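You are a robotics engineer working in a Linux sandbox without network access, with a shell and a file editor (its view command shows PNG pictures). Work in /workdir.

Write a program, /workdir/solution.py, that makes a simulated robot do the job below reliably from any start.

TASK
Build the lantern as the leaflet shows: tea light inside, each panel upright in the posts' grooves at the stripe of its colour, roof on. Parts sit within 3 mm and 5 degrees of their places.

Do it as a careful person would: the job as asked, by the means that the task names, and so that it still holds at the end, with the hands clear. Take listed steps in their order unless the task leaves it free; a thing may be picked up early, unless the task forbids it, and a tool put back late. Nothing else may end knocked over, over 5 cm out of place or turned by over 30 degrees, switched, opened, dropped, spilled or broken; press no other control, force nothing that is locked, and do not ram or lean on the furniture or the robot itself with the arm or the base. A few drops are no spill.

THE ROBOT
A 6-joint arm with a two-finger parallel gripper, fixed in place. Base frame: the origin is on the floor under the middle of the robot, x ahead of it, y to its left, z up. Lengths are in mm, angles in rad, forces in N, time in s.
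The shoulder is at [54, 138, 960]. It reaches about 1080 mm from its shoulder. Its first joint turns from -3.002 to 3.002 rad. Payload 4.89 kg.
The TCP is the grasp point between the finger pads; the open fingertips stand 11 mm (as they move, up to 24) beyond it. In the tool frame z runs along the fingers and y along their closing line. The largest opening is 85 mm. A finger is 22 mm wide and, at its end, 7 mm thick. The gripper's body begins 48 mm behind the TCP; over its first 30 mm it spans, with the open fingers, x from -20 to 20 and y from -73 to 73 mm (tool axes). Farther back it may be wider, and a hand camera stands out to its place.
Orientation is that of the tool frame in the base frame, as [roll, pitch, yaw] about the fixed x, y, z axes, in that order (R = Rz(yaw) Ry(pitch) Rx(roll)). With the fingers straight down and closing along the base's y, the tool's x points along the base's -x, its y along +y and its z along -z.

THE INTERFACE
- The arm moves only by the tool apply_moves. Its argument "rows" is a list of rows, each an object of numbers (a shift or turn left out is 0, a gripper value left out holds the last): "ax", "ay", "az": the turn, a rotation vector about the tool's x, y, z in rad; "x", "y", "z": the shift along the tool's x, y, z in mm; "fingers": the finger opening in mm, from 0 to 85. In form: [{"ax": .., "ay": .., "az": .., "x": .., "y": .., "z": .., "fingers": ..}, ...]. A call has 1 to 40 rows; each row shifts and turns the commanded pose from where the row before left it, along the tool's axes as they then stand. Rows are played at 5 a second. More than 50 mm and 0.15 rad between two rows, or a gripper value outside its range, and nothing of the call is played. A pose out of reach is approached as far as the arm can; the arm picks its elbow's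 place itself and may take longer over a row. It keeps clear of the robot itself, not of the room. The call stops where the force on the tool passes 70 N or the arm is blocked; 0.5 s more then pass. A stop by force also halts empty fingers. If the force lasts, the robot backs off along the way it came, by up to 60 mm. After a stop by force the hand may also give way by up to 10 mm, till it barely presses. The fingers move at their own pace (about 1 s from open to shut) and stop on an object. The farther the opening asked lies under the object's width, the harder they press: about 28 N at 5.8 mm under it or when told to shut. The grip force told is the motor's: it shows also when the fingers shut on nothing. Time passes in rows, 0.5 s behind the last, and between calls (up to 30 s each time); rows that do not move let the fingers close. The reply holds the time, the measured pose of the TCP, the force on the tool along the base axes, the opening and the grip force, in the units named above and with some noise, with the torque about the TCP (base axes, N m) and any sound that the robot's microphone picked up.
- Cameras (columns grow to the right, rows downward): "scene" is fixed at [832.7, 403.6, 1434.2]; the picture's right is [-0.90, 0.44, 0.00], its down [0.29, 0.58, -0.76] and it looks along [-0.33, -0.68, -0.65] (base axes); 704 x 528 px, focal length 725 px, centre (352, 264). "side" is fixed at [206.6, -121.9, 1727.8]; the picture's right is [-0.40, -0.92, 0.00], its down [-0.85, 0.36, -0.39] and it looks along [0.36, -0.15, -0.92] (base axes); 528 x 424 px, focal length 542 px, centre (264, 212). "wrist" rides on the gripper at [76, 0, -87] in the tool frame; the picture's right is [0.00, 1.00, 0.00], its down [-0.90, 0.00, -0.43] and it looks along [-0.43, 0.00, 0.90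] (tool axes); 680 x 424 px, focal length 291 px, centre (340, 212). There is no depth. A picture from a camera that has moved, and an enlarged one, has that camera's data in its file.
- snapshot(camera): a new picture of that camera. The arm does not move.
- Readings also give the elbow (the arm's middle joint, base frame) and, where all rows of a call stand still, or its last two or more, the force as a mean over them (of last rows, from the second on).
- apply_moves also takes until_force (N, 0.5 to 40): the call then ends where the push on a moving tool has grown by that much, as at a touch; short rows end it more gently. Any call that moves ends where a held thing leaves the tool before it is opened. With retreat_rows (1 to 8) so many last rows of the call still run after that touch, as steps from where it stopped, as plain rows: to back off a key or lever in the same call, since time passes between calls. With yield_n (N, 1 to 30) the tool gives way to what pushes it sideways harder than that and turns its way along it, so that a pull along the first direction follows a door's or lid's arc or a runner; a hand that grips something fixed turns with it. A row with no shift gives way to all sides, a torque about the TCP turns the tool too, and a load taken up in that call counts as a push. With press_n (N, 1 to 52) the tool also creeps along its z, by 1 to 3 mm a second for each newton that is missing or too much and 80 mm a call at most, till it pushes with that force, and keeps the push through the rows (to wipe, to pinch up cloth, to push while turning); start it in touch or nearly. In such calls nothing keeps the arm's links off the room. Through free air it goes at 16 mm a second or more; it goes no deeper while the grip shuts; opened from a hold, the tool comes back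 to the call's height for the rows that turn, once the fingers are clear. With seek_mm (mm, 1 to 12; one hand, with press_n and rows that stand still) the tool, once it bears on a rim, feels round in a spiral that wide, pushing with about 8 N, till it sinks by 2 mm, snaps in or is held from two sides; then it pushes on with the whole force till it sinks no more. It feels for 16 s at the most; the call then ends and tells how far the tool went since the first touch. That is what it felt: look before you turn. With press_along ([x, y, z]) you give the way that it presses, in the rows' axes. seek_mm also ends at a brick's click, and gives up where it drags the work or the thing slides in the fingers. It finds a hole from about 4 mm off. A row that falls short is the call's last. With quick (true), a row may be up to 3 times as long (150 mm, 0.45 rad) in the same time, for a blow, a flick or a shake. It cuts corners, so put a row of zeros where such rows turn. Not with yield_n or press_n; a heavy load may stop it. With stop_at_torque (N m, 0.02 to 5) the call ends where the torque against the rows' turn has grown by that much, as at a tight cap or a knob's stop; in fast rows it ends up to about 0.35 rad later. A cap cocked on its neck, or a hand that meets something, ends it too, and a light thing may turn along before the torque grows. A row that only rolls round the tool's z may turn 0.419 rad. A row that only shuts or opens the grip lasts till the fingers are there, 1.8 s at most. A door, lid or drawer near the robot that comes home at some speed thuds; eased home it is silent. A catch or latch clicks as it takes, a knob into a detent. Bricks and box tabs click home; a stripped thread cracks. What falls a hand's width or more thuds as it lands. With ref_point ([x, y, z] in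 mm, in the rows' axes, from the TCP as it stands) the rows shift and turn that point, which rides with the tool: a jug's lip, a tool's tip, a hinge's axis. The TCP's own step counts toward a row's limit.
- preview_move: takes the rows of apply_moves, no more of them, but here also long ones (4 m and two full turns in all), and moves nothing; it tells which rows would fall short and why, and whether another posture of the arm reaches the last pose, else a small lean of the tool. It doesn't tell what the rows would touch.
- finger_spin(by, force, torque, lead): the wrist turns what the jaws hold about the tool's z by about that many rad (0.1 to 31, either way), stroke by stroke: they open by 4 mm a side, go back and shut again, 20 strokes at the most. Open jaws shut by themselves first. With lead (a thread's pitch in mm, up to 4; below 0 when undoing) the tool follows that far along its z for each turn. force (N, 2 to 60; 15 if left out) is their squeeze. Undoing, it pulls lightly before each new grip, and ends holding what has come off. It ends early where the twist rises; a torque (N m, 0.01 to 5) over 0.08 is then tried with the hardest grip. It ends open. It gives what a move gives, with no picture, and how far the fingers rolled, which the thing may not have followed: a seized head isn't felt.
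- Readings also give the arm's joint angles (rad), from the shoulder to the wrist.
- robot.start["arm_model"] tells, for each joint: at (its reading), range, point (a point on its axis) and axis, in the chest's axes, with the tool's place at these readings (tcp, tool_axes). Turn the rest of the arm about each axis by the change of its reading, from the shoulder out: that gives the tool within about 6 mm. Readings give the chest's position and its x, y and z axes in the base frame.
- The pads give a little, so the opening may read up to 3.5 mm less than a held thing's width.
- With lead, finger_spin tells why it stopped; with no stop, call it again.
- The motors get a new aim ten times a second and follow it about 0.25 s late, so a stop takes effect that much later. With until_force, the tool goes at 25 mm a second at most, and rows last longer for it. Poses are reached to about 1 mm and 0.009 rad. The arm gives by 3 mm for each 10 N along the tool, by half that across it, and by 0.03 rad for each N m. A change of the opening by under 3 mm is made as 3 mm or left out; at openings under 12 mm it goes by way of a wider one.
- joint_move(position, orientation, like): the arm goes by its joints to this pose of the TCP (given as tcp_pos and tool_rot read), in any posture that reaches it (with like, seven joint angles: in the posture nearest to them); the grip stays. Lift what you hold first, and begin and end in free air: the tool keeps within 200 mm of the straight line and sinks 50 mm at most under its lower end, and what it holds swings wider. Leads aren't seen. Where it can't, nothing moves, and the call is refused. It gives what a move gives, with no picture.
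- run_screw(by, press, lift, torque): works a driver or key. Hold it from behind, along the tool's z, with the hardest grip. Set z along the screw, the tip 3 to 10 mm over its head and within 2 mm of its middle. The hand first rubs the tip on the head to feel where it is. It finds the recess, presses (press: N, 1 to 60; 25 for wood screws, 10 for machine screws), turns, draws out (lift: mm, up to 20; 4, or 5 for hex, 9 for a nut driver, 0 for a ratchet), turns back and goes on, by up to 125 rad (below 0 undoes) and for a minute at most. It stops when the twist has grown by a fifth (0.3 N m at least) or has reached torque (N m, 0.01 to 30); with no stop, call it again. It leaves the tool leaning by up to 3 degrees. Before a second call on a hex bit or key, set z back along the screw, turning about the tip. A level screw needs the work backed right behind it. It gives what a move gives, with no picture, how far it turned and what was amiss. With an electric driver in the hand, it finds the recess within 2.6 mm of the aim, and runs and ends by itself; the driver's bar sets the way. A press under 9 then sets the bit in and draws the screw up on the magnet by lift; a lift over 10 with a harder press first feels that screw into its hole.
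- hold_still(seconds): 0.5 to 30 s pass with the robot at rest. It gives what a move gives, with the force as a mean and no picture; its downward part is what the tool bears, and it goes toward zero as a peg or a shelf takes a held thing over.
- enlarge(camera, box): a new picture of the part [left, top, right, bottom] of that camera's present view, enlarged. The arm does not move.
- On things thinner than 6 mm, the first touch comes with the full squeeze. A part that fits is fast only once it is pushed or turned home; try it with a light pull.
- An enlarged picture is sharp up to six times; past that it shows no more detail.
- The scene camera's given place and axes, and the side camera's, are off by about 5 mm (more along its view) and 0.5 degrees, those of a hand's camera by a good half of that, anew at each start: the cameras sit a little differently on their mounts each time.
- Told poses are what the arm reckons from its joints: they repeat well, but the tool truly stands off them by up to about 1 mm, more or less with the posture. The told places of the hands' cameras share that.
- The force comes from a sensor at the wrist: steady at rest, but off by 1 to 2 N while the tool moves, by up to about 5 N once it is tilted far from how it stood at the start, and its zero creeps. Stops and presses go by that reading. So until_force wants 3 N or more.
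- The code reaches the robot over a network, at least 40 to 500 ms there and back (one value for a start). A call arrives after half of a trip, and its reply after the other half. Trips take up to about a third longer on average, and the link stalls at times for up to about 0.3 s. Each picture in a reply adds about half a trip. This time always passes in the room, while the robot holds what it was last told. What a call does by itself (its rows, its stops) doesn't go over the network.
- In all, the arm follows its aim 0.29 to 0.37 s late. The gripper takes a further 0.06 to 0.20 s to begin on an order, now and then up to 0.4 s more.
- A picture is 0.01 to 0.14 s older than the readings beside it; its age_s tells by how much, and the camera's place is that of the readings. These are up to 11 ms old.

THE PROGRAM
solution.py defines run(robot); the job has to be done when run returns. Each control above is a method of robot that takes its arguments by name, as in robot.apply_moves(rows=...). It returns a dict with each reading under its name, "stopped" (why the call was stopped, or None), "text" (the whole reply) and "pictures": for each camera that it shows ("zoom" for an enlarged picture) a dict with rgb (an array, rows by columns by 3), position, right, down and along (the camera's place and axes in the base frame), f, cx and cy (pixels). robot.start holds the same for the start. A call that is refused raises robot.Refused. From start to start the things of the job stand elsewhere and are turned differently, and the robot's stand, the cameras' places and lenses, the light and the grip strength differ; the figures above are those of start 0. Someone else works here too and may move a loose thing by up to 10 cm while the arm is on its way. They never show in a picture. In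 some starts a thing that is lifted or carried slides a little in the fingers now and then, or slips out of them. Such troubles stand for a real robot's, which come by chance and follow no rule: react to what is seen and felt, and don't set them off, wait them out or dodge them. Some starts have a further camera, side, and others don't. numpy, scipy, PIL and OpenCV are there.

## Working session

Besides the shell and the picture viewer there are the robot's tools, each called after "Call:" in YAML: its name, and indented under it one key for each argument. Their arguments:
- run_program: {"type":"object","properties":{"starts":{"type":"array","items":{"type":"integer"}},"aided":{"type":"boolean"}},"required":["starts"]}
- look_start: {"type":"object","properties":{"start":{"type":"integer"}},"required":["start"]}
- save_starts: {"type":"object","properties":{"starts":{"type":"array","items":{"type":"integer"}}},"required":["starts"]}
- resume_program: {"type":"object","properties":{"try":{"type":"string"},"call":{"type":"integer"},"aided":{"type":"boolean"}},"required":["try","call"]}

Start 0 reads:
t: 0.0
tcp_pos: [605.9, 155.7, 1050.8]
tool_rot: [-3.142, 0.002, -3.138]
force: [0.0, 0.0, 0.0]
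ft_torque: [0.0, 0.0, 0.0]
grip_width: 85.2
finger_force: 0.2
joint angles: [0.04, 0.164, 0.0, 1.63, 1.796, 1.571, 0.037]
elbow: [128.9, 10.1, 1379.1]
chest position: [0.0, -0.1, 959.9]
chest axes: [[1.0, -0.0002, 0.0], [0.0002, 1.0, 0.0], [0.0, 0.0, 1.0]]
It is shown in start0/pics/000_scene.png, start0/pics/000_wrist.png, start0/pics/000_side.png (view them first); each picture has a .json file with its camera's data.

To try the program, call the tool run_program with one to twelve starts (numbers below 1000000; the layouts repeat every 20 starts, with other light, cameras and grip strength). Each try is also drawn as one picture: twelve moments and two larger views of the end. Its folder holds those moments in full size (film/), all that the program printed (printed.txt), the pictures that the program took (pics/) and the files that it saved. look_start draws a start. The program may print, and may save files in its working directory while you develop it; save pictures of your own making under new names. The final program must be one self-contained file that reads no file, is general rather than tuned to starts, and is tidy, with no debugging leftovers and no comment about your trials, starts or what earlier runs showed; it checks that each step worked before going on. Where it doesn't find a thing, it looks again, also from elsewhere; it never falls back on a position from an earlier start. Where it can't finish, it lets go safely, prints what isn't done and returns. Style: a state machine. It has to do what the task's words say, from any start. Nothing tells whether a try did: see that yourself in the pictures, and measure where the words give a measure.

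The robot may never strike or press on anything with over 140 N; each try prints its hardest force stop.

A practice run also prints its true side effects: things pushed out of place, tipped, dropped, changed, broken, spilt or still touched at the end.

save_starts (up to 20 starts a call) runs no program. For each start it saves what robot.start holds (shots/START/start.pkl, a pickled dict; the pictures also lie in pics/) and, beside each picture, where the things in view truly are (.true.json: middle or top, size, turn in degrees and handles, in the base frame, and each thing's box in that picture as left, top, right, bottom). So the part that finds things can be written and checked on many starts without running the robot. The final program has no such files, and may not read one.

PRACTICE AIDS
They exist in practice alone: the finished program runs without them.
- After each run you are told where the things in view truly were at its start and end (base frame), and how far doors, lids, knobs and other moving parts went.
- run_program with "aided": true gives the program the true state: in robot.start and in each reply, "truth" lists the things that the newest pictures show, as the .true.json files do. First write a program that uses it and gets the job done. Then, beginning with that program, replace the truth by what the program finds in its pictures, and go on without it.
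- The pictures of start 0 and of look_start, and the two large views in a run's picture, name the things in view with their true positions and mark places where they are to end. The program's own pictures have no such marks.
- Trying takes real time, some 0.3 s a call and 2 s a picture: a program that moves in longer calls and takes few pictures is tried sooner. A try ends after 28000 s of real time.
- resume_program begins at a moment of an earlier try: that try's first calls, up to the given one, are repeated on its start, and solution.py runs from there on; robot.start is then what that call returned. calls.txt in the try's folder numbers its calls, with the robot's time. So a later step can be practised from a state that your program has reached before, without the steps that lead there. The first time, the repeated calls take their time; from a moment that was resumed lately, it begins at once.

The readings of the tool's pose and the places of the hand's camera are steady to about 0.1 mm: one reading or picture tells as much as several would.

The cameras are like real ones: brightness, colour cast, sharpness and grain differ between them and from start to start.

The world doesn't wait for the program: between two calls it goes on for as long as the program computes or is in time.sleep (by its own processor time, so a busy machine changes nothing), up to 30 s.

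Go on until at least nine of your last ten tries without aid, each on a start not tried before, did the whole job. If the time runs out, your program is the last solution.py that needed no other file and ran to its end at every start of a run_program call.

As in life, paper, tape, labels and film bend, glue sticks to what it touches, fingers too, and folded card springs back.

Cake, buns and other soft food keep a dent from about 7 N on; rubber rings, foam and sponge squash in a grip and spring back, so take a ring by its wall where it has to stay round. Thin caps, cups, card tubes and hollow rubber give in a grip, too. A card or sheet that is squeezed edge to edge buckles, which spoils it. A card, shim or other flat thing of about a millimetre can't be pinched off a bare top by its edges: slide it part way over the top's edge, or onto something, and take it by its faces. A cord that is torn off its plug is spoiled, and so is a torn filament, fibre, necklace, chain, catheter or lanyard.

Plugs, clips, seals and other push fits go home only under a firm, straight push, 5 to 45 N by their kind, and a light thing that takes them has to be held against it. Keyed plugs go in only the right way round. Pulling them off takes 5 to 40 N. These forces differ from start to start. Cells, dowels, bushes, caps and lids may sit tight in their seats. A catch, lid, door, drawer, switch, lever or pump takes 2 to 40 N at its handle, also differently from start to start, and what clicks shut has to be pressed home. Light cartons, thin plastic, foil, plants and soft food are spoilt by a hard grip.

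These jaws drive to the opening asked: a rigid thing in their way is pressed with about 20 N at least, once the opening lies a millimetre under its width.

```bash
cd /workdir; ls -laR . | head -50; cat start0/pics/*.json; nproc; free -g; python3 -c "import sys, numpy, scipy, cv2, PIL; print(sys.version, numpy.__version__, scipy.__version__, cv2.__version__, PIL.__version__)"
```

```text
.:
total 16
drwxr-xr-x  4 agent agent 4096 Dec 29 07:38 .
drwxr-xr-x 22 root  root  4096 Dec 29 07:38 ..
drwxr-xr-x  2 agent agent 4096 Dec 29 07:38 pics
drwxr-xr-x  3 agent agent 4096 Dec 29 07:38 start0

./pics:
total 8
drwxr-xr-x 2 agent agent 4096 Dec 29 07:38 .
drwxr-xr-x 4 agent agent 4096 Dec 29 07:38 ..

./start0:
total 12
drwxr-xr-x 3 agent agent 4096 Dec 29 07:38 .
drwxr-xr-x 4 agent agent 4096 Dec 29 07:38 ..
drwxr-xr-x 2 agent agent 4096 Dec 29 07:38 pics

./start0/pics:
total 1472
drwxr-xr-x 2 agent agent   4096 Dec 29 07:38 .
drwxr-xr-x 3 agent agent   4096 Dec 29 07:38 ..
-rw-r--r-- 1 agent agent    196 Jan  1  1970 000_scene.json
-rw-r--r-- 1 agent agent 663617 Jan  1  1970 000_scene.png
-rw-r--r-- 1 agent agent    198 Jan  1  1970 000_side.json
-rw-r--r-- 1 agent agent 385311 Jan  1  1970 000_side.png
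-rw-r--r-- 1 agent agent    194 Jan  1  1970 000_wrist.json
-rw-r--r-- 1 agent agent 426773 Jan  1  1970 000_wrist.png
{"position": [832.7, 403.6, 1434.2], "right": [-0.8984, 0.4391, 0.0], "down": [0.2855, 0.5841, -0.7598], "along": [-0.3337, -0.6827, -0.6501], "f": 725.3, "cx": 352.0, "cy": 264.0, "age_s": 0.064}{"position": [206.6, -121.9, 1727.8], "right": [-0.3952, -0.9186, 0.0], "down": [-0.8454, 0.3637, -0.3912], "along": [0.3593, -0.1546, -0.9203], "f": 541.8, "cx": 264.0, "cy": 212.0, "age_s": 0.125}{"position": [529.4, 154.9, 1138.0], "right": [-0.0039, 1.0, -0.0004], "down": [0.9021, 0.0037, 0.4315], "along": [0.4315, 0.0013, -0.9021], "f": 291.2, "cx": 340.0, "cy": 212.0, "age_s": 0.035}2
               total        used        free      shared  buff/cache   available
Mem:               3           0           3           0           0           3
Swap:              0           0           0
3.13.15 (main, Aug  5 2026, 12:25:43) [GCC 15.3.0] 2.3.5 1.16.1 4.12.0 12.3.0
```

View /workdir/start0/pics/000_scene.png

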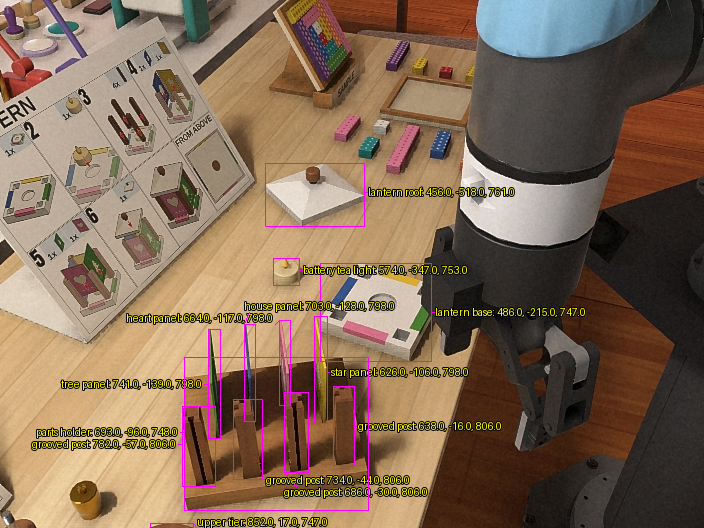

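View /workdir/start0/pics/000_wrist.png

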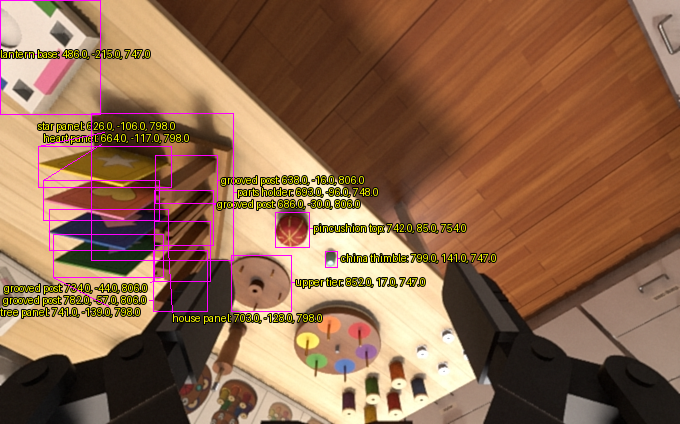

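View /workdir/start0/pics/000_side.png

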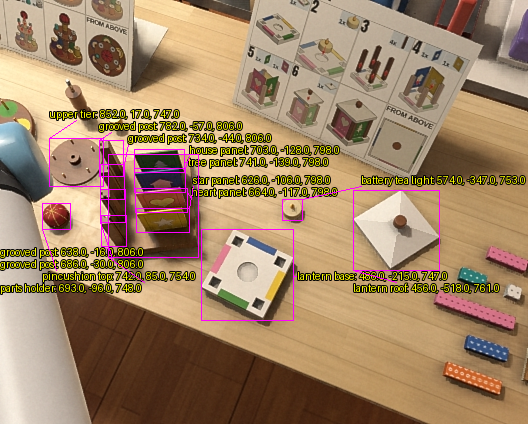

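Call:
save_starts:
  starts: [0,1,2,3,4,5,6,7,8,9,10,11,12,13,14,15,16,17,18,19]

```text
shots/0: start.pkl, pics/000_scene.true.json, pics/000_wrist.true.json, pics/000_side.true.json
shots/1: start.pkl, pics/000_scene.true.json, pics/000_wrist.true.json, pics/000_side.true.json
shots/2: start.pkl, pics/000_scene.true.json, pics/000_wrist.true.json, pics/000_side.true.json
shots/3: start.pkl, pics/000_scene.true.json, pics/000_wrist.true.json, pics/000_side.true.json
shots/4: start.pkl, pics/000_scene.true.json, pics/000_wrist.true.json, pics/000_side.true.json
shots/5: start.pkl, pics/000_scene.true.json, pics/000_wrist.true.json, pics/000_side.true.json
shots/6: start.pkl, pics/000_scene.true.json, pics/000_wrist.true.json, pics/000_side.true.json
shots/7: start.pkl, pics/000_scene.true.json, pics/000_wrist.true.json, pics/000_side.true.json
shots/8: start.pkl, pics/000_scene.true.json, pics/000_wrist.true.json, pics/000_side.true.json
shots/9: start.pkl, pics/000_scene.true.json, pics/000_wrist.true.json, pics/000_side.true.json
shots/10: start.pkl, pics/000_scene.true.json, pics/000_wrist.true.json, pics/000_side.true.json
shots/11: start.pkl, pics/000_scene.true.json, pics/000_wrist.true.json, pics/000_side.true.json
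shots/12: start.pkl, pics/000_scene.true.json, pics/000_wrist.true.json, pics/000_side.true.json
shots/13: start.pkl, pics/000_scene.true.json, pics/000_wrist.true.json, pics/000_side.true.json
shots/14: start.pkl, pics/000_scene.true.json, pics/000_wrist.true.json, pics/000_side.true.json
shots/15: start.pkl, pics/000_scene.true.json, pics/000_wrist.true.json, pics/000_side.true.json
shots/16: start.pkl, pics/000_scene.true.json, pics/000_wrist.true.json, pics/000_side.true.json
shots/17: start.pkl, pics/000_scene.true.json, pics/000_wrist.true.json, pics/000_side.true.json
shots/18: start.pkl, pics/000_scene.true.json, pics/000_wrist.true.json, pics/000_side.true.json
shots/19: start.pkl, pics/000_scene.true.json, pics/000_wrist.true.json, pics/000_side.true.json
```

```bash
cd /workdir; ls -R shots | head -40; cat shots/0/pics/*true.json | head -c 9000
```

```text
shots:
0
1
10
11
12
13
14
15
16
17
18
19
2
3
4
5
6
7
8
9

shots/0:
pics
start.pkl

shots/0/pics:
000_scene.json
000_scene.png
000_scene.true.json
000_side.json
000_side.png
000_side.true.json
000_wrist.json
000_wrist.png
000_wrist.true.json

shots/1:
pics
start.pkl
{"time_s": 0.0, "things": [{"name": "lantern base", "centre": [486.0, -215.0, 747.0], "size": [128.0, 128.0, 24.0], "yaw": 130.0, "tilt": 0, "foot_top_z": [735.0, 759.0], "box": [320, 263, 431, 361]}, {"name": "grooved post", "centre": [638.0, -16.0, 806.0], "size": [18.0, 18.0, 126.0], "yaw": -106.0, "tilt": 0, "foot_top_z": [743.0, 869.0], "box": [333, 386, 354, 465]}, {"name": "grooved post", "centre": [734.0, -44.0, 806.0], "size": [18.0, 18.0, 126.0], "yaw": -106.0, "tilt": 0, "foot_top_z": [743.0, 869.0], "box": [233, 399, 262, 479]}, {"name": "grooved post", "centre": [686.0, -30.0, 806.0], "size": [18.0, 18.0, 126.0], "yaw": 74.0, "tilt":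 0, "foot_top_z": [743.0, 869.0], "box": [284, 392, 308, 472]}, {"name": "grooved post", "centre": [782.0, -57.0, 806.0], "size": [18.0, 18.0, 126.0], "yaw": -16.0, "tilt": 0, "foot_top_z": [743.0, 869.0], "box": [182, 406, 215, 486]}, {"name": "heart panel", "centre": [664.0, -117.0, 798.0], "size": [81.0, 3.0, 109.0], "yaw": -106.0, "tilt": 2, "foot_top_z": [743.0, 852.0], "box": [279, 320, 290, 405]}, {"name": "tree panel", "centre": [741.0, -139.0, 798.0], "size": [81.0, 3.0, 109.0], "yaw": -106.0, "tilt": 2, "foot_top_z": [743.0, 852.0], "box": [208, 329, 220, 438]}, {"name": "star panel", "centre": [626.0, -106.0, 798.0], "size": [81.0, 3.0, 109.0], "yaw": -106.0, "tilt": 2, "foot_top_z": [743.0, 852.0], "box": [314, 316, 327, 423]}, {"name": "house panel", "centre": [703.0, -128.0, 798.0], "size": [81.0, 3.0, 109.0], "yaw": -106.0, "tilt": 2, "foot_top_z": [743.0, 852.0], "box": [244, 324, 255, 421]}, {"name": "battery tea light", "centre": [574.0, -347.0, 753.0], "size": [38.0, 38.0, 36.0], "yaw": 91.0, "tilt": 0, "foot_top_z": [735.0, 771.0], "box": [273, 258, 299, 285]}, {"name": "lantern roof", "centre": [456.0, -518.0, 761.0], "size": [119.0, 119.0, 52.0], "yaw": 99.0, "tilt": 0, "foot_top_z": [735.0, 787.0], "box": [265, 163, 364, 226]}, {"name": "pincushion top", "centre": [742.0, 85.0, 754.0], "size": [48.0, 48.0, 39.0], "yaw": 45.0, "tilt": 0, "foot_top_z": [735.0, 774.0]}, {"name": "china thimble", "centre": [799.0, 141.0, 747.0], "size": [18.0, 18.0, 24.0], "yaw": -135.0, "tilt": 0, "foot_top_z": [735.0, 758.0]}, {"name": "parts holder", "centre": [693.0, -96.0, 748.0], "size": [166.0, 194.0, 26.0], "yaw": -106.0, "tilt": 0, "foot_top_z": [735.0, 761.0], "box": [184, 357, 368, 510]}, {"name": "upper tier", "centre": [852.0, 17.0, 747.0], "size": [110.0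, 110.0, 25.0], "yaw": -135.0, "tilt": 0, "foot_top_z": [735.0, 760.0], "box": [150, 523, 193, 528]}]}{"time_s": 0.0, "things": [{"name": "lantern base", "centre": [486.0, -215.0, 747.0], "size": [128.0, 128.0, 24.0], "yaw": 130.0, "tilt": 0, "foot_top_z": [735.0, 759.0], "box": [201, 229, 293, 320]}, {"name": "grooved post", "centre": [638.0, -16.0, 806.0], "size": [18.0, 18.0, 126.0], "yaw": -106.0, "tilt": 0, "foot_top_z": [743.0, 869.0], "box": [101, 215, 126, 246]}, {"name": "grooved post", "centre": [734.0, -44.0, 806.0], "size": [18.0, 18.0, 126.0], "yaw": -106.0, "tilt": 0, "foot_top_z": [743.0, 869.0], "box": [100, 164, 124, 199]}, {"name": "grooved post", "centre": [686.0, -30.0, 806.0], "size": [18.0, 18.0, 126.0], "yaw": 74.0, "tilt": 0, "foot_top_z": [743.0, 869.0], "box": [100, 189, 125, 222]}, {"name": "grooved post", "centre": [782.0, -57.0, 806.0], "size": [18.0, 18.0, 126.0], "yaw": -16.0, "tilt": 0, "foot_top_z": [743.0, 869.0], "box": [99, 140, 123, 176]}, {"name": "heart panel", "centre": [664.0, -117.0, 798.0], "size": [81.0, 3.0, 109.0], "yaw": -106.0, "tilt": 2, "foot_top_z": [743.0, 852.0], "box": [135, 188, 187, 212]}, {"name": "tree panel", "centre": [741.0, -139.0, 798.0], "size": [81.0, 3.0, 109.0], "yaw": -106.0, "tilt": 2, "foot_top_z": [743.0, 852.0], "box": [134, 149, 184, 172]}, {"name": "star panel", "centre": [626.0, -106.0, 798.0], "size": [81.0, 3.0, 109.0], "yaw": -106.0, "tilt": 2, "foot_top_z": [743.0, 852.0], "box": [136, 208, 189, 232]}, {"name": "house panel", "centre": [703.0, -128.0, 798.0], "size": [81.0, 3.0, 109.0], "yaw": -106.0, "tilt": 2, "foot_top_z": [743.0, 852.0], "box": [134, 168, 185, 192]}, {"name": "battery tea light", "centre": [574.0, -347.0, 753.0], "size": [38.0, 38.0, 36.0], "yaw": 91.0, "tilt": 0, "foot_top_z":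 [735.0, 771.0], "box": [282, 199, 302, 220]}, {"name": "lantern roof", "centre": [456.0, -518.0, 761.0], "size": [119.0, 119.0, 52.0], "yaw": 99.0, "tilt": 0, "foot_top_z": [735.0, 787.0], "box": [353, 190, 439, 270]}, {"name": "pincushion top", "centre": [742.0, 85.0, 754.0], "size": [48.0, 48.0, 39.0], "yaw": 45.0, "tilt": 0, "foot_top_z": [735.0, 774.0], "box": [42, 203, 70, 229]}, {"name": "china thimble", "centre": [799.0, 141.0, 747.0], "size": [18.0, 18.0, 24.0], "yaw": -135.0, "tilt": 0, "foot_top_z": [735.0, 758.0]}, {"name": "parts holder", "centre": [693.0, -96.0, 748.0], "size": [166.0, 194.0, 26.0], "yaw": -106.0, "tilt": 0, "foot_top_z": [735.0, 761.0], "box": [108, 154, 198, 257]}, {"name": "upper tier", "centre": [852.0, 17.0, 747.0], "size": [110.0, 110.0, 25.0], "yaw": -135.0, "tilt": 0, "foot_top_z": [735.0, 760.0], "box": [49, 138, 103, 186]}]}{"time_s": 0.0, "things": [{"name": "lantern base", "centre": [486.0, -215.0, 747.0], "size": [128.0, 128.0, 24.0], "yaw": 130.0, "tilt": 0, "foot_top_z": [735.0, 759.0], "box": [0, 0, 100, 114]}, {"name": "grooved post", "centre": [638.0, -16.0, 806.0], "size": [18.0, 18.0, 126.0], "yaw": -106.0, "tilt": 0, "foot_top_z": [743.0, 869.0], "box": [155, 155, 217, 203]}, {"name": "grooved post", "centre": [734.0, -44.0, 806.0], "size": [18.0, 18.0, 126.0], "yaw": -106.0, "tilt": 0, "foot_top_z": [743.0, 869.0], "box": [154, 221, 210, 281]}, {"name": "grooved post", "centre": [686.0, -30.0, 806.0], "size": [18.0, 18.0, 126.0], "yaw": 74.0, "tilt": 0, "foot_top_z": [743.0, 869.0], "box": [154, 190, 213, 245]}, {"name": "grooved post", "centre": [782.0, -57.0, 806.0], "size": [18.0, 18.0, 126.0], "yaw": -16.0, "tilt": 0, "foot_top_z": [743.0, 869.0], "box": [153, 250, 207, 311]}, {"name": "heart panel", "centre": [664.0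, -117.0, 798.0], "size": [81.0, 3.0, 109.0], "yaw": -106.0, "tilt": 2, "foot_top_z": [743.0, 852.0], "box": [43, 180, 159, 220]}, {"name": "tree panel", "centre": [741.0, -139.0, 798.0], "size": [81.0, 3.0, 109.0], "yaw": -106.0, "tilt": 2, "foot_top_z": [743.0, 852.0], "box": [53, 234, 163, 277]}, {"name": "star panel", "centre": [626.0, -106.0, 798.0], "size": [81.0, 3.0, 109.0], "yaw": -106.0, "tilt": 2, "foot_top_z": [743.0, 852.0], "box": [38, 146, 171, 187]}, {"name": "house panel", "centre": [703.0, -128.0, 798.0], "size": [81.0, 3.0, 109.0], "yaw": -106.0, "tilt": 2, "foot_top_z": [743.0, 852.0], "box": [49, 209, 168, 250]}, {"name": "battery tea light", "centre": [574.0, -347.0, 753.0], "size": [38.0, 38.0, 36.0], "yaw": 91.0, "tilt": 0, "foot_top_z": [735.0, 771.0]}, {"name": "lantern roof", "centre": [456.0, -518.0, 761.0], "size": [119.0, 119.0, 52.0], "yaw": 99.0, "tilt": 0, "foot_top_z": [735.0, 787.0]}, {"name": "pincushion top", "centre": [742.0, 85.0, 754.0], "size": [48.0, 48.0, 39.0], "yaw": 45.0, "tilt": 0, "foot_top_z": [735.0, 774.0], "box": [275, 212, 309, 247]}, {"name": "china thimble", "centre": [799.0, 141.0, 747.0], "size": [18.0, 18.0, 24.0], "yaw": -135.0, "tilt": 0, "foot_top_z": [735.0, 758.0], "box": [325, 251, 337, 267]}, {"name": "parts holder", "centre": [693.0, -96.0, 748.0], "size": [166.0, 194.0, 26.0], "yaw": -106.0, "tilt": 0, "foot_top_z": [735.0, 761.0], "box": [91, 113, 233, 260]}, {"name": "upper tier", "centre": [852.0, 17.0, 747.0], "size": [110.0, 110.0, 25.0], "yaw": -135.0, "tilt": 0, "foot_top_z": [735.0, 760.0], "box": [231, 255, 291, 311]}]}
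```

```bash
cd /workdir; cat > dump.py <<'EOF'
import pickle, json, numpy as np
s=pickle.load(open('shots/0/start.pkl','rb'))
for k,v in s.items():
    if k=='pictures':
        for c,p in v.items(): print(c,{a:(b.shape if a=='rgb' else b) for a,b in p.items()})
    else: print(k,v)
for i in range(20):
    s=pickle.load(open(f'shots/{i}/start.pkl','rb'))
    t=json.load(open(f'shots/{i}/pics/000_scene.true.json'))
    print('---',i,s['tcp_pos'],s['tool_rot'],s['chest_position'] if 'chest_position' in s else '', {c:(np.round(p['position']).tolist(),round(p['f']),p['rgb'].shape) for c,p in s['pictures'].items()})
    for th in t['things']:
        if any(w in th['name'] for w in ['lantern','post','panel','tea light','parts holder']):
            print('   ',th['name'],th['centre'],th['size'],th['yaw'],th['tilt'],th['foot_top_z'], 'box' in th)
EOF
python3 dump.py > dump.txt; head -c 14000 dump.txt
```

```text
stopped None
text t: 0.0
tcp_pos: [605.9, 155.7, 1050.8]
tool_rot: [-3.142, 0.002, -3.138]
force: [0.0, 0.0, 0.0]
ft_torque: [0.0, 0.0, 0.0]
grip_width: 85.2
finger_force: 0.2
joint angles: [0.04, 0.164, 0.0, 1.63, 1.796, 1.571, 0.037]
elbow: [128.9, 10.1, 1379.1]
chest position: [0.0, -0.1, 959.9]
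chest axes: [[1.0, -0.0002, 0.0], [0.0002, 1.0, 0.0], [0.0, 0.0, 1.0]]
t 0.0
tcp_pos [605.9, 155.7, 1050.8]
tool_rot [-3.142, 0.002, -3.138]
force [0.0, 0.0, 0.0]
ft_torque [0.0, 0.0, 0.0]
grip_width 85.2
finger_force 0.2
joint angles [0.04, 0.164, 0.0, 1.63, 1.796, 1.571, 0.037]
elbow [128.9, 10.1, 1379.1]
chest position [0.0, -0.1, 959.9]
chest axes [[1.0, -0.0002, 0.0], [0.0002, 1.0, 0.0], [0.0, 0.0, 1.0]]
scene {'position': array([ 832.7,  403.6, 1434.2]), 'right': array([-0.8984,  0.4391,  0.    ]), 'down': array([ 0.2855,  0.5841, -0.7598]), 'along': array([-0.3337, -0.6827, -0.6501]), 'f': 725.3, 'cx': 352.0, 'cy': 264.0, 'age_s': 0.064, 'rgb': (528, 704, 3)}
wrist {'position': array([ 529.4,  154.9, 1138. ]), 'right': array([-3.9e-03,  1.0e+00, -4.0e-04]), 'down': array([0.9021, 0.0037, 0.4315]), 'along': array([ 0.4315,  0.0013, -0.9021]), 'f': 291.2, 'cx': 340.0, 'cy': 212.0, 'age_s': 0.035, 'rgb': (424, 680, 3)}
side {'position': array([ 206.6, -121.9, 1727.8]), 'right': array([-0.3952, -0.9186,  0.    ]), 'down': array([-0.8454,  0.3637, -0.3912]), 'along': array([ 0.3593, -0.1546, -0.9203]), 'f': 541.8, 'cx': 264.0, 'cy': 212.0, 'age_s': 0.125, 'rgb': (424, 528, 3)}
arm_model {'at': [0.04014, 0.16319, 0.0, 1.63084, 1.79577, 1.57149, 0.037], 'range': [[-2.96706, 2.96706], [-1.65806, 1.95477], [0.0, 0.0], [0.03491, 2.86234], [-1.15192, 4.76475], [-2.96706, 2.96706], [-3.05433, 3.05433]], 'point': [[60.0, 0.0, 0.0], [54.5, 137.9, 0.0], [54.5, 137.9, 0.0], [128.7, 9.8, 419.4], [510.7, 25.1, 332.5], [505.6, 152.0, 332.5], [605.7, 156.0, 232.7]], 'axis': [[0.0, 0.0, 1.0], [-0.0401, 0.9992, 0.0], [0.0, 0.0, 0.0], [-0.0401, 0.9992, 0.0], [0.0401, -0.9992, 0.0], [-0.9992, -0.0401, -0.0016], [0.0017, -0.0006, -1.0]], 'slides': [False, False, False, False, False, False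, False], 'tcp': [605.9, 155.9, 90.7], 'tool_axes': [[-1.0, -0.0031, -0.0017], [-0.0031, 1.0, -0.0006], [0.0017, -0.0006, -1.0]]}
--- 0 [605.9, 155.7, 1050.8] [-3.142, 0.002, -3.138]  {'scene': ([833.0, 404.0, 1434.0], 725, (528, 704, 3)), 'wrist': ([529.0, 155.0, 1138.0], 291, (424, 680, 3)), 'side': ([207.0, -122.0, 1728.0], 542, (424, 528, 3))}
    lantern base [486.0, -215.0, 747.0] [128.0, 128.0, 24.0] 130.0 0 [735.0, 759.0] True
    grooved post [638.0, -16.0, 806.0] [18.0, 18.0, 126.0] -106.0 0 [743.0, 869.0] True
    grooved post [734.0, -44.0, 806.0] [18.0, 18.0, 126.0] -106.0 0 [743.0, 869.0] True
    grooved post [686.0, -30.0, 806.0] [18.0, 18.0, 126.0] 74.0 0 [743.0, 869.0] True
    grooved post [782.0, -57.0, 806.0] [18.0, 18.0, 126.0] -16.0 0 [743.0, 869.0] True
    heart panel [664.0, -117.0, 798.0] [81.0, 3.0, 109.0] -106.0 2 [743.0, 852.0] True
    tree panel [741.0, -139.0, 798.0] [81.0, 3.0, 109.0] -106.0 2 [743.0, 852.0] True
    star panel [626.0, -106.0, 798.0] [81.0, 3.0, 109.0] -106.0 2 [743.0, 852.0] True
    house panel [703.0, -128.0, 798.0] [81.0, 3.0, 109.0] -106.0 2 [743.0, 852.0] True
    battery tea light [574.0, -347.0, 753.0] [38.0, 38.0, 36.0] 91.0 0 [735.0, 771.0] True
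    lantern roof [456.0, -518.0, 761.0] [119.0, 119.0, 52.0] 99.0 0 [735.0, 787.0] True
    parts holder [693.0, -96.0, 748.0] [166.0, 194.0, 26.0] -106.0 0 [735.0, 761.0] True
--- 1 [414.4, -184.4, 1024.5] [-3.14, 0.0, 3.141]  {'scene': ([-487.0, -676.0, 1582.0], 725, (528, 704, 3)), 'wrist': ([339.0, -184.0, 1112.0], 291, (424, 680, 3)), 'side': ([725.0, -354.0, 1802.0], 496, (424, 528, 3))}
    lantern base [457.0, -318.0, 747.0] [128.0, 128.0, 24.0] 90.0 0 [735.0, 759.0] True
    grooved post [690.0, -2.0, 806.0] [18.0, 18.0, 126.0] -156.0 0 [743.0, 869.0] True
    grooved post [731.0, -94.0, 806.0] [18.0, 18.0, 126.0] -156.0 0 [743.0, 869.0] True
    grooved post [710.0, -48.0, 806.0] [18.0, 18.0, 126.0] 24.0 0 [743.0, 869.0] True
    grooved post [751.0, -139.0, 806.0] [18.0, 18.0, 126.0] -66.0 0 [743.0, 869.0] True
    heart panel [629.0, -87.0, 798.0] [81.0, 3.0, 109.0] -156.0 2 [743.0, 852.0] True
    tree panel [662.0, -160.0, 798.0] [81.0, 3.0, 109.0] -156.0 2 [743.0, 852.0] True
    star panel [613.0, -51.0, 798.0] [81.0, 3.0, 109.0] -156.0 2 [743.0, 852.0] True
    house panel [646.0, -124.0, 798.0] [81.0, 3.0, 109.0] -156.0 2 [743.0, 852.0] True
    battery tea light [339.0, -391.0, 753.0] [38.0, 38.0, 36.0] 167.0 0 [735.0, 771.0] True
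    lantern roof [465.0, -625.0, 761.0] [119.0, 119.0, 52.0] 26.0 0 [735.0, 787.0] True
    parts holder [665.0, -96.0, 748.0] [166.0, 194.0, 26.0] -156.0 0 [735.0, 761.0] True
--- 2 [623.7, -22.9, 1067.2] [3.142, 0.002, 3.14]  {'scene': ([-455.0, -463.0, 1497.0], 725, (528, 704, 3)), 'wrist': ([546.0, -23.0, 1155.0], 291, (424, 680, 3)), 'side': ([546.0, -276.0, 1735.0], 483, (424, 528, 3))}
    lantern base [495.0, -259.0, 747.0] [128.0, 128.0, 24.0] 136.0 0 [735.0, 759.0] True
    grooved post [721.0, -27.0, 806.0] [18.0, 18.0, 126.0] -147.0 0 [743.0, 869.0] True
    grooved post [775.0, -112.0, 806.0] [18.0, 18.0, 126.0] -147.0 0 [743.0, 869.0] True
    grooved post [748.0, -69.0, 806.0] [18.0, 18.0, 126.0] 33.0 0 [743.0, 869.0] True
    grooved post [802.0, -154.0, 806.0] [18.0, 18.0, 126.0] -57.0 0 [743.0, 869.0] True
    heart panel [674.0, -121.0, 798.0] [81.0, 3.0, 109.0] -147.0 2 [743.0, 852.0] True
    tree panel [717.0, -188.0, 798.0] [81.0, 3.0, 109.0] -147.0 2 [743.0, 852.0] True
    star panel [652.0, -87.0, 798.0] [81.0, 3.0, 109.0] -147.0 2 [743.0, 852.0] True
    house panel [695.0, -154.0, 798.0] [81.0, 3.0, 109.0] -147.0 2 [743.0, 852.0] True
    battery tea light [328.0, -289.0, 753.0] [38.0, 38.0, 36.0] -176.0 0 [735.0, 771.0] True
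    lantern roof [465.0, -454.0, 761.0] [119.0, 119.0, 52.0] -150.0 0 [735.0, 787.0] True
    parts holder [710.0, -123.0, 748.0] [166.0, 194.0, 26.0] -147.0 0 [735.0, 761.0] True
--- 3 [631.8, 115.5, 1005.7] [-3.141, 0.0, 3.14]  {'scene': ([-96.0, -302.0, 1346.0], 620, (528, 704, 3)), 'wrist': ([556.0, 116.0, 1094.0], 291, (424, 680, 3)), 'side': ([550.0, -271.0, 1757.0], 453, (424, 528, 3))}
    lantern base [593.0, -266.0, 747.0] [128.0, 128.0, 24.0] -94.0 0 [735.0, 759.0] True
    grooved post [833.0, -142.0, 806.0] [18.0, 18.0, 126.0] -131.0 0 [743.0, 869.0] True
    grooved post [908.0, -208.0, 806.0] [18.0, 18.0, 126.0] -131.0 0 [743.0, 869.0] True
    grooved post [870.0, -175.0, 806.0] [18.0, 18.0, 126.0] 49.0 0 [743.0, 869.0] True
    grooved post [945.0, -241.0, 806.0] [18.0, 18.0, 126.0] -41.0 0 [743.0, 869.0] True
    heart panel [813.0, -245.0, 798.0] [81.0, 3.0, 109.0] -131.0 2 [743.0, 852.0] True
    tree panel [873.0, -298.0, 798.0] [81.0, 3.0, 109.0] -131.0 2 [743.0, 852.0] True
    star panel [783.0, -218.0, 798.0] [81.0, 3.0, 109.0] -131.0 2 [743.0, 852.0] True
    house panel [843.0, -271.0, 798.0] [81.0, 3.0, 109.0] -131.0 2 [743.0, 852.0] True
    battery tea light [430.0, -379.0, 753.0] [38.0, 38.0, 36.0] -76.0 0 [735.0, 771.0] True
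    lantern roof [570.0, -501.0, 761.0] [119.0, 119.0, 52.0] -146.0 0 [735.0, 787.0] True
--- 4 [290.9, -344.0, 978.6] [-3.14, 0.0, 3.14]  {'scene': ([943.0, 434.0, 1838.0], 725, (528, 704, 3)), 'wrist': ([215.0, -344.0, 1066.0], 291, (424, 680, 3)), 'side': ([256.0, -130.0, 1732.0], 508, (424, 528, 3))}
    lantern base [558.0, -224.0, 747.0] [128.0, 128.0, 24.0] -61.0 0 [735.0, 759.0] True
    grooved post [789.0, -180.0, 806.0] [18.0, 18.0, 126.0] -129.0 0 [743.0, 869.0] True
    grooved post [867.0, -243.0, 806.0] [18.0, 18.0, 126.0] -129.0 0 [743.0, 869.0] True
    grooved post [828.0, -212.0, 806.0] [18.0, 18.0, 126.0] 51.0 0 [743.0, 869.0] True
    grooved post [906.0, -274.0, 806.0] [18.0, 18.0, 126.0] -39.0 0 [743.0, 869.0] True
    heart panel [774.0, -284.0, 798.0] [81.0, 3.0, 109.0] -129.0 2 [743.0, 852.0] True
    tree panel [837.0, -334.0, 798.0] [81.0, 3.0, 109.0] -129.0 2 [743.0, 852.0] True
    star panel [743.0, -259.0, 798.0] [81.0, 3.0, 109.0] -129.0 2 [743.0, 852.0] True
    house panel [806.0, -309.0, 798.0] [81.0, 3.0, 109.0] -129.0 2 [743.0, 852.0] True
    battery tea light [636.0, -344.0, 753.0] [38.0, 38.0, 36.0] 169.0 0 [735.0, 771.0] True
    lantern roof [566.0, -597.0, 761.0] [119.0, 119.0, 52.0] -143.0 0 [735.0, 787.0] True
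--- 5 [554.9, -82.2, 1086.7] [-3.141, 0.0, -3.141]  {'scene': ([892.0, 207.0, 1439.0], 692, (528, 704, 3)), 'wrist': ([478.0, -82.0, 1174.0], 291, (424, 680, 3)), 'side': ([484.0, -182.0, 1741.0], 582, (424, 528, 3))}
    lantern base [471.0, -395.0, 747.0] [128.0, 128.0, 24.0] 53.0 0 [735.0, 759.0] True
    grooved post [698.0, -204.0, 806.0] [18.0, 18.0, 126.0] -107.0 0 [743.0, 869.0] True
    grooved post [794.0, -233.0, 806.0] [18.0, 18.0, 126.0] -107.0 0 [743.0, 869.0] True
    grooved post [746.0, -219.0, 806.0] [18.0, 18.0, 126.0] 73.0 0 [743.0, 869.0] True
    grooved post [842.0, -248.0, 806.0] [18.0, 18.0, 126.0] -17.0 0 [743.0, 869.0] True
    heart panel [723.0, -306.0, 798.0] [81.0, 3.0, 109.0] -107.0 2 [743.0, 852.0] True
    tree panel [799.0, -329.0, 798.0] [81.0, 3.0, 109.0] -107.0 2 [743.0, 852.0] True
    star panel [684.0, -294.0, 798.0] [81.0, 3.0, 109.0] -107.0 2 [743.0, 852.0] True
    house panel [761.0, -318.0, 798.0] [81.0, 3.0, 109.0] -107.0 2 [743.0, 852.0] True
    battery tea light [370.0, -460.0, 753.0] [38.0, 38.0, 36.0] -167.0 0 [735.0, 771.0] True
    lantern roof [494.0, -633.0, 761.0] [119.0, 119.0, 52.0] -128.0 0 [735.0, 787.0] True
    parts holder [752.0, -285.0, 748.0] [166.0, 194.0, 26.0] -107.0 0 [735.0, 761.0] True
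--- 6 [407.2, -187.1, 1037.6] [-3.14, -0.001, 3.141]  {'scene': ([570.0, 303.0, 1530.0], 725, (528, 704, 3)), 'wrist': ([331.0, -186.0, 1125.0], 291, (424, 680, 3)), 'side': ([333.0, -239.0, 1752.0], 507, (424, 528, 3))}
    lantern base [508.0, -362.0, 747.0] [128.0, 128.0, 24.0] 123.0 0 [735.0, 759.0] True
    grooved post [763.0, -65.0, 806.0] [18.0, 18.0, 126.0] -168.0 0 [743.0, 869.0] True
    grooved post [785.0, -163.0, 806.0] [18.0, 18.0, 126.0] -168.0 0 [743.0, 869.0] True
    grooved post [774.0, -114.0, 806.0] [18.0, 18.0, 126.0] 12.0 0 [743.0, 869.0] True
    grooved post [796.0, -212.0, 806.0] [18.0, 18.0, 126.0] -78.0 0 [743.0, 869.0] True
    heart panel [687.0, -137.0, 798.0] [81.0, 3.0, 109.0] -168.0 2 [743.0, 852.0] True
    tree panel [704.0, -215.0, 798.0] [81.0, 3.0, 109.0] -168.0 2 [743.0, 852.0] True
    star panel [678.0, -98.0, 798.0] [81.0, 3.0, 109.0] -168.0 2 [743.0, 852.0] True
    house panel [696.0, -176.0, 798.0] [81.0, 3.0, 109.0] -168.0 2 [743.0, 852.0] True
    battery tea light [365.0, -475.0, 753.0] [38.0, 38.0, 36.0] -107.0 0 [735.0, 771.0] True
    lantern roof [488.0, -607.0, 761.0] [119.0, 119.0, 52.0] -140.0 0 [735.0, 787.0] True
    parts holder [720.0, -152.0, 748.0] [166.0, 194.0, 26.0] -168.0 0 [735.0, 761.0] True
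--- 7 [604.9, -220.7, 986.1] [3.142, 0.0, -3.141]  {'scene': ([719.0, 743.0, 1654.0], 725, (528, 704, 3)), 'wrist': ([528.0, -221.0, 1073.0], 291, (424, 680, 3)), 'side': ([165.0, -19.0, 2075.0], 582, (424, 528, 3))}
    lantern base [448.0, -190.0, 747.0] [128.0, 128.0, 24.0] -150.0 0 [735.0, 759.0] True
    grooved post [599.0, 14.0, 806.0] [18.0, 18.0, 126.0] -108.0 0 [743.0, 869.0] True
    grooved post [694.0, -17.0, 806.0] [18.0, 18.0, 126.0] -108.0 0 [743.0, 869.0] True
    grooved post [646.0, -2.0, 806.0] [18.0, 18.0, 126.0] 72.0 0 [743.0, 869.0] True
    grooved post [741.0, -33.0, 806.0] [18.0, 18.0, 126.0] -18.0 0 [743.0, 869.0] True
    heart panel [622.0, -88.0, 798.0] [81.0, 3.0, 109.0] -108.0 2 [743.0, 852.0] True
    tree panel [698.0, -113.0, 798.0] [81.0, 3.0, 109.0] -108.0 2 [743.0, 852.0] True
    star panel [584.0, -76.0, 798.0] [81.0, 3.0, 109.0] -108.0 2 [743.0, 852.0] True
    house panel [660.0, -101.0, 798.0] [81.0, 3.0, 109.0] -108.0 2 [743.0, 852.0] True
    battery tea light [224.0, -317.0, 753.0] [38.0, 38.0, 36.0] 1.0 0 [735.0, 771.0] True
    lantern roof [433.0, -442.0, 761.0] [119.0, 119.0, 52.0] 20.0 0 [735.0, 787.0] True
    parts holder [651.0, -68.0, 748.0] [166.0, 194.0, 26.0] -108.0 0 [735.0, 761.0] True
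    lantern leaflet [674.0, -530.0, 868.0] [420.0, 193.0, 265.0] -129.0 0 [735.0, 1000.0] True
--- 8 [410.1, -208.3, 987.0] [3.141, 0.0, 3.141]  {'scene': ([967.0, 334.0, 1832.0], 725, (528, 704, 3)), 'wrist': ([333.0, -208.0, 1074.0], 291, (424, 680, 3)), 'side': ([636.0, -290.0, 1774.0], 426, (424, 528, 3))}
    lantern base [466.0, -332.0, 747.0] [128.0, 128.0, 24.0] 0.0 0 [735.0, 759.0] True
    grooved post [634.0, -108.0, 806.0] [18.0, 18.0, 126.0] -127.0 0 [743.0, 869.0] True
    grooved post [713.0, -169.0, 806.0] [18.0, 18.0, 126.0] -127.0 0 [743.0, 869.0] True
    grooved post [673.0, -139.0, 806.0] [18.0, 18.0, 126.0] 53.0 0 [743.0, 869.0] True
    grooved post [753.0, -199.0, 806.0] [18.0, 18.0, 126.0] -37.0 0 [743.0, 869.0] True
    heart panel [621.0, -212.0, 798.0] [81.0, 3.0, 109.0] -127.0 2 [743.0, 852.0] True
    tree panel [685.0, -261.0, 798.0] [81.0, 3.0, 109.0] -127.0 2 [743.0, 852.0] True
    star panel [590.0, -188.0, 798.0] [81.0, 3.0, 109.0] -127.0 2 [743.0, 852.0] True
    house panel [653.0, -236.0, 798.0] [81.0, 3.0, 109.0] -127.0 2 [743.0, 852.0] True
    battery tea light [304.0, -379.0, 753.0] [38.0, 38.0, 36.0] -59.0 0 [735.0, 771.0] True
    lantern roof [425.0, -574.0, 761.0] [119.0, 119.0, 52.0] 160.0 0 [735.0, 787.0] True
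    parts holder [656.0, -202.0, 748.0] [166.0, 194.0, 26.0] -127.0 0 [735.0, 761.0] True
--- 9 [386.5, -400.1, 992.1] [3.142, 0.0, 3.141]  {'scene': ([569.0, 409.0, 1463.0], 683, (528, 704, 3)), 'wrist': ([310.0, -401.0, 1080.0], 291, (424, 680, 3)), 'side': ([564.0, 113.0, 2061.0], 582, (424, 528, 3))}
    lantern base [530.0, -278.0, 747.0] [128.0, 128.0, 24.0] -57.0 0 [735.0, 759.0] True
    grooved post [786.0, -56.0, 806.0] [18.0, 18.0, 126.0] -131.0 0 [743.0, 869.
```

```bash
cd /workdir; cat > dump2.py <<'EOF'
import pickle, json, numpy as np
for i in range(20):
    s=pickle.load(open(f'shots/{i}/start.pkl','rb'))
    t=json.load(open(f'shots/{i}/pics/000_scene.true.json'))
    d={}
    for th in t['things']:
        d.setdefault(th['name'],[]).append(th)
    def f(n): 
        return ' '.join('(%d,%d|%d%s)'%(*x['centre'][:2],x['yaw'],'' if 'box' in x else ' NV') for x in d.get(n,[]))
    print(i,'tcp',np.round(s['tcp_pos']),list(s['pictures']), 'z',d['lantern base'][0]['foot_top_z'],'chest',s['chest position'])
    print('   base',f('lantern base'),'tea',f('battery tea light'),'roof',f('lantern roof'),'star',f('star panel'),'tree',f('tree panel'),'posts',f('grooved post'),'leaf',f('lantern leaflet'))
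EOF
python3 dump2.py
python3 - <<'EOF'
from PIL import Image
for k,cam in enumerate(['scene']):
    for g in range(2):
        W=Image.new('RGB',(704*3,528*3))
        for j in range(9):
            i=g*9+j+1
            W.paste(Image.open(f'/workdir/shots/{i}/pics/000_{cam}.png'),((j%3)*704,(j//3)*528))
        W.save(f'/workdir/pics/m_{cam}{g}.png')
EOF
```

```text
0 tcp [ 606.  156. 1051.] ['scene', 'wrist', 'side'] z [735.0, 759.0] chest [0.0, -0.1, 959.9]
   base (486,-215|130) tea (574,-347|91) roof (456,-518|99) star (626,-106|-106) tree (741,-139|-106) posts (638,-16|-106) (734,-44|-106) (686,-30|74) (782,-57|-16) leaf 
1 tcp [ 414. -184. 1024.] ['scene', 'wrist', 'side'] z [735.0, 759.0] chest [0.0, 0.1, 959.8]
   base (457,-318|90) tea (339,-391|167) roof (465,-625|26) star (613,-51|-156) tree (662,-160|-156) posts (690,-2|-156) (731,-94|-156) (710,-48|24) (751,-139|-66) leaf 
2 tcp [ 624.  -23. 1067.] ['scene', 'wrist', 'side'] z [735.0, 759.0] chest [-0.0, 0.1, 960.0]
   base (495,-259|136) tea (328,-289|-176) roof (465,-454|-150) star (652,-87|-147) tree (717,-188|-147) posts (721,-27|-147) (775,-112|-147) (748,-69|33) (802,-154|-57) leaf 
3 tcp [ 632.  116. 1006.] ['scene', 'wrist', 'side'] z [735.0, 759.0] chest [-0.0, 0.0, 960.0]
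   base (593,-266|-94) tea (430,-379|-76) roof (570,-501|-146) star (783,-218|-131) tree (873,-298|-131) posts (833,-142|-131) (908,-208|-131) (870,-175|49) (945,-241|-41) leaf 
4 tcp [ 291. -344.  979.] ['scene', 'wrist', 'side'] z [735.0, 759.0] chest [-0.1, 0.0, 960.1]
   base (558,-224|-61) tea (636,-344|169) roof (566,-597|-143) star (743,-259|-129) tree (837,-334|-129) posts (789,-180|-129) (867,-243|-129) (828,-212|51) (906,-274|-39) leaf 
5 tcp [ 555.  -82. 1087.] ['scene', 'wrist', 'side'] z [735.0, 759.0] chest [0.1, 0.1, 960.1]
   base (471,-395|53) tea (370,-460|-167) roof (494,-633|-128) star (684,-294|-107) tree (799,-329|-107) posts (698,-204|-107) (794,-233|-107) (746,-219|73) (842,-248|-17) leaf 
6 tcp [ 407. -187. 1038.] ['scene', 'wrist', 'side'] z [735.0, 759.0] chest [-0.1, -0.0, 960.0]
   base (508,-362|123) tea (365,-475|-107) roof (488,-607|-140) star (678,-98|-168) tree (704,-215|-168) posts (763,-65|-168) (785,-163|-168) (774,-114|12) (796,-212|-78) leaf 
7 tcp [ 605. -221.  986.] ['scene', 'wrist', 'side'] z [735.0, 759.0] chest [-0.1, 0.1, 960.0]
   base (448,-190|-150) tea (224,-317|1) roof (433,-442|20) star (584,-76|-108) tree (698,-113|-108) posts (599,14|-108) (694,-17|-108) (646,-2|72) (741,-33|-18) leaf (674,-530|-129)
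8 tcp [ 410. -208.  987.] ['scene', 'wrist', 'side'] z [735.0, 759.0] chest [-0.1, -0.1, 960.0]
   base (466,-332|0) tea (304,-379|-59) roof (425,-574|160) star (590,-188|-127) tree (685,-261|-127) posts (634,-108|-127) (713,-169|-127) (673,-139|53) (753,-199|-37) leaf 
9 tcp [ 386. -400.  992.] ['scene', 'wrist', 'side'] z [735.0, 759.0] chest [-0.0, -0.0, 959.9]
   base (530,-278|-57) tea (401,-372|-17) roof (648,-397|117) star (737,-133|-131) tree (828,-211|-131) posts (786,-56|-131) (862,-121|-131) (824,-89|49) (900,-154|-41) leaf 
10 tcp [ 472. -302. 1065.] ['scene', 'wrist', 'side'] z [735.0, 759.0] chest [0.1, 0.0, 960.1]
   base (605,-250|-133) tea (336,-271|55) roof (518,-454|-128) star (725,-104|-118) tree (831,-161|-118) posts (756,-19|-118) (844,-66|-118) (800,-42|62) (888,-90|-28) leaf 
11 tcp [ 380. -318. 1078.] ['scene', 'wrist', 'side'] z [735.0, 759.0] chest [-0.1, -0.0, 959.8]
   base (600,-276|-97) tea (438,-452|48) roof (586,-509|-126) star (739,-106|-137) tree (821,-194|-137) posts (795,-35|-137) (864,-108|-137) (830,-72|43) (898,-145|-47) leaf 
12 tcp [ 561. -293. 1036.] ['scene', 'wrist', 'side'] z [735.0, 759.0] chest [0.0, -0.1, 960.0]
   base (634,-380|168) tea (445,-418|80) roof (665,-658|-154) star (718,-171|-138) tree (797,-261|-138) posts (776,-102|-138) (843,-176|-138) (810,-139|42) (876,-214|-48) leaf 
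13 tcp [ 423. -386. 1045.] ['scene', 'wrist', 'side'] z [735.0, 759.0] chest [-0.0, 0.0, 960.0]
   base (668,-345|-144) tea (491,-324|108) roof (552,-537|153) star (761,-81|-148) tree (825,-183|-148) posts (830,-22|-148) (883,-107|-148) (857,-65|32) (910,-149|-58) leaf 
14 tcp [ 467. -393. 1019.] ['scene', 'wrist', 'side'] z [735.0, 759.0] chest [-0.0, 0.1, 959.9]
   base (589,-270|-132) tea (484,-211|-43) roof (508,-569|57) star (756,-127|-159) tree (799,-239|-159) posts (836,-82|-159) (871,-176|-159) (854,-129|21) (889,-222|-69) leaf 
15 tcp [ 612.   96. 1023.] ['scene', 'wrist', 'side'] z [735.0, 759.0] chest [-0.1, -0.1, 959.8]
   base (565,-312|-53) tea (411,-120|173) roof (504,-466|139) star (660,-57|-104) tree (776,-86|-104) posts (669,34|-104) (766,9|-104) (717,22|76) (814,-3|-14) leaf 
16 tcp [ 224. -378. 1008.] ['scene', 'wrist', 'side'] z [735.0, 759.0] chest [-0.1, -0.3, 960.0]
   base (444,-311|-125) tea (235,-510|141) roof (491,-597|58) star (593,-115|-143) tree (665,-211|-143) posts (658,-51|-143) (717,-131|-143) (688,-91|37) (747,-171|-53) leaf 
17 tcp [ 376.  291. 1076.] ['scene', 'wrist', 'side'] z [735.0, 759.0] chest [0.1, 0.0, 959.8]
   base (406,272|163) tea (326,124|14) roof (586,133|-84) star (455,442|-88) tree (575,447|-88) posts (438,532|-88) (538,536|-88) (488,534|92) (588,538|2) leaf 
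18 tcp [ 569. -115.  992.] ['scene', 'wrist', 'side'] z [735.0, 759.0] chest [0.2, 0.1, 960.0]
   base (508,-272|-73) tea (296,-271|-133) roof (406,-460|-109) star (653,-68|-151) tree (712,-173|-151) posts (726,-13|-151) (774,-100|-151) (750,-56|29) (799,-144|-61) leaf (764,-426|-140)
19 tcp [588. 170. 980.] ['scene', 'wrist', 'side'] z [735.0, 759.0] chest [0.0, -0.2, 960.1]
   base (500,-305|-11) tea (409,-400|-135) roof (488,-604|124) star (638,-78|-140) tree (714,-171|-140) posts (698,-11|-140) (762,-88|-140) (730,-49|40) (794,-126|-50) leaf 
```

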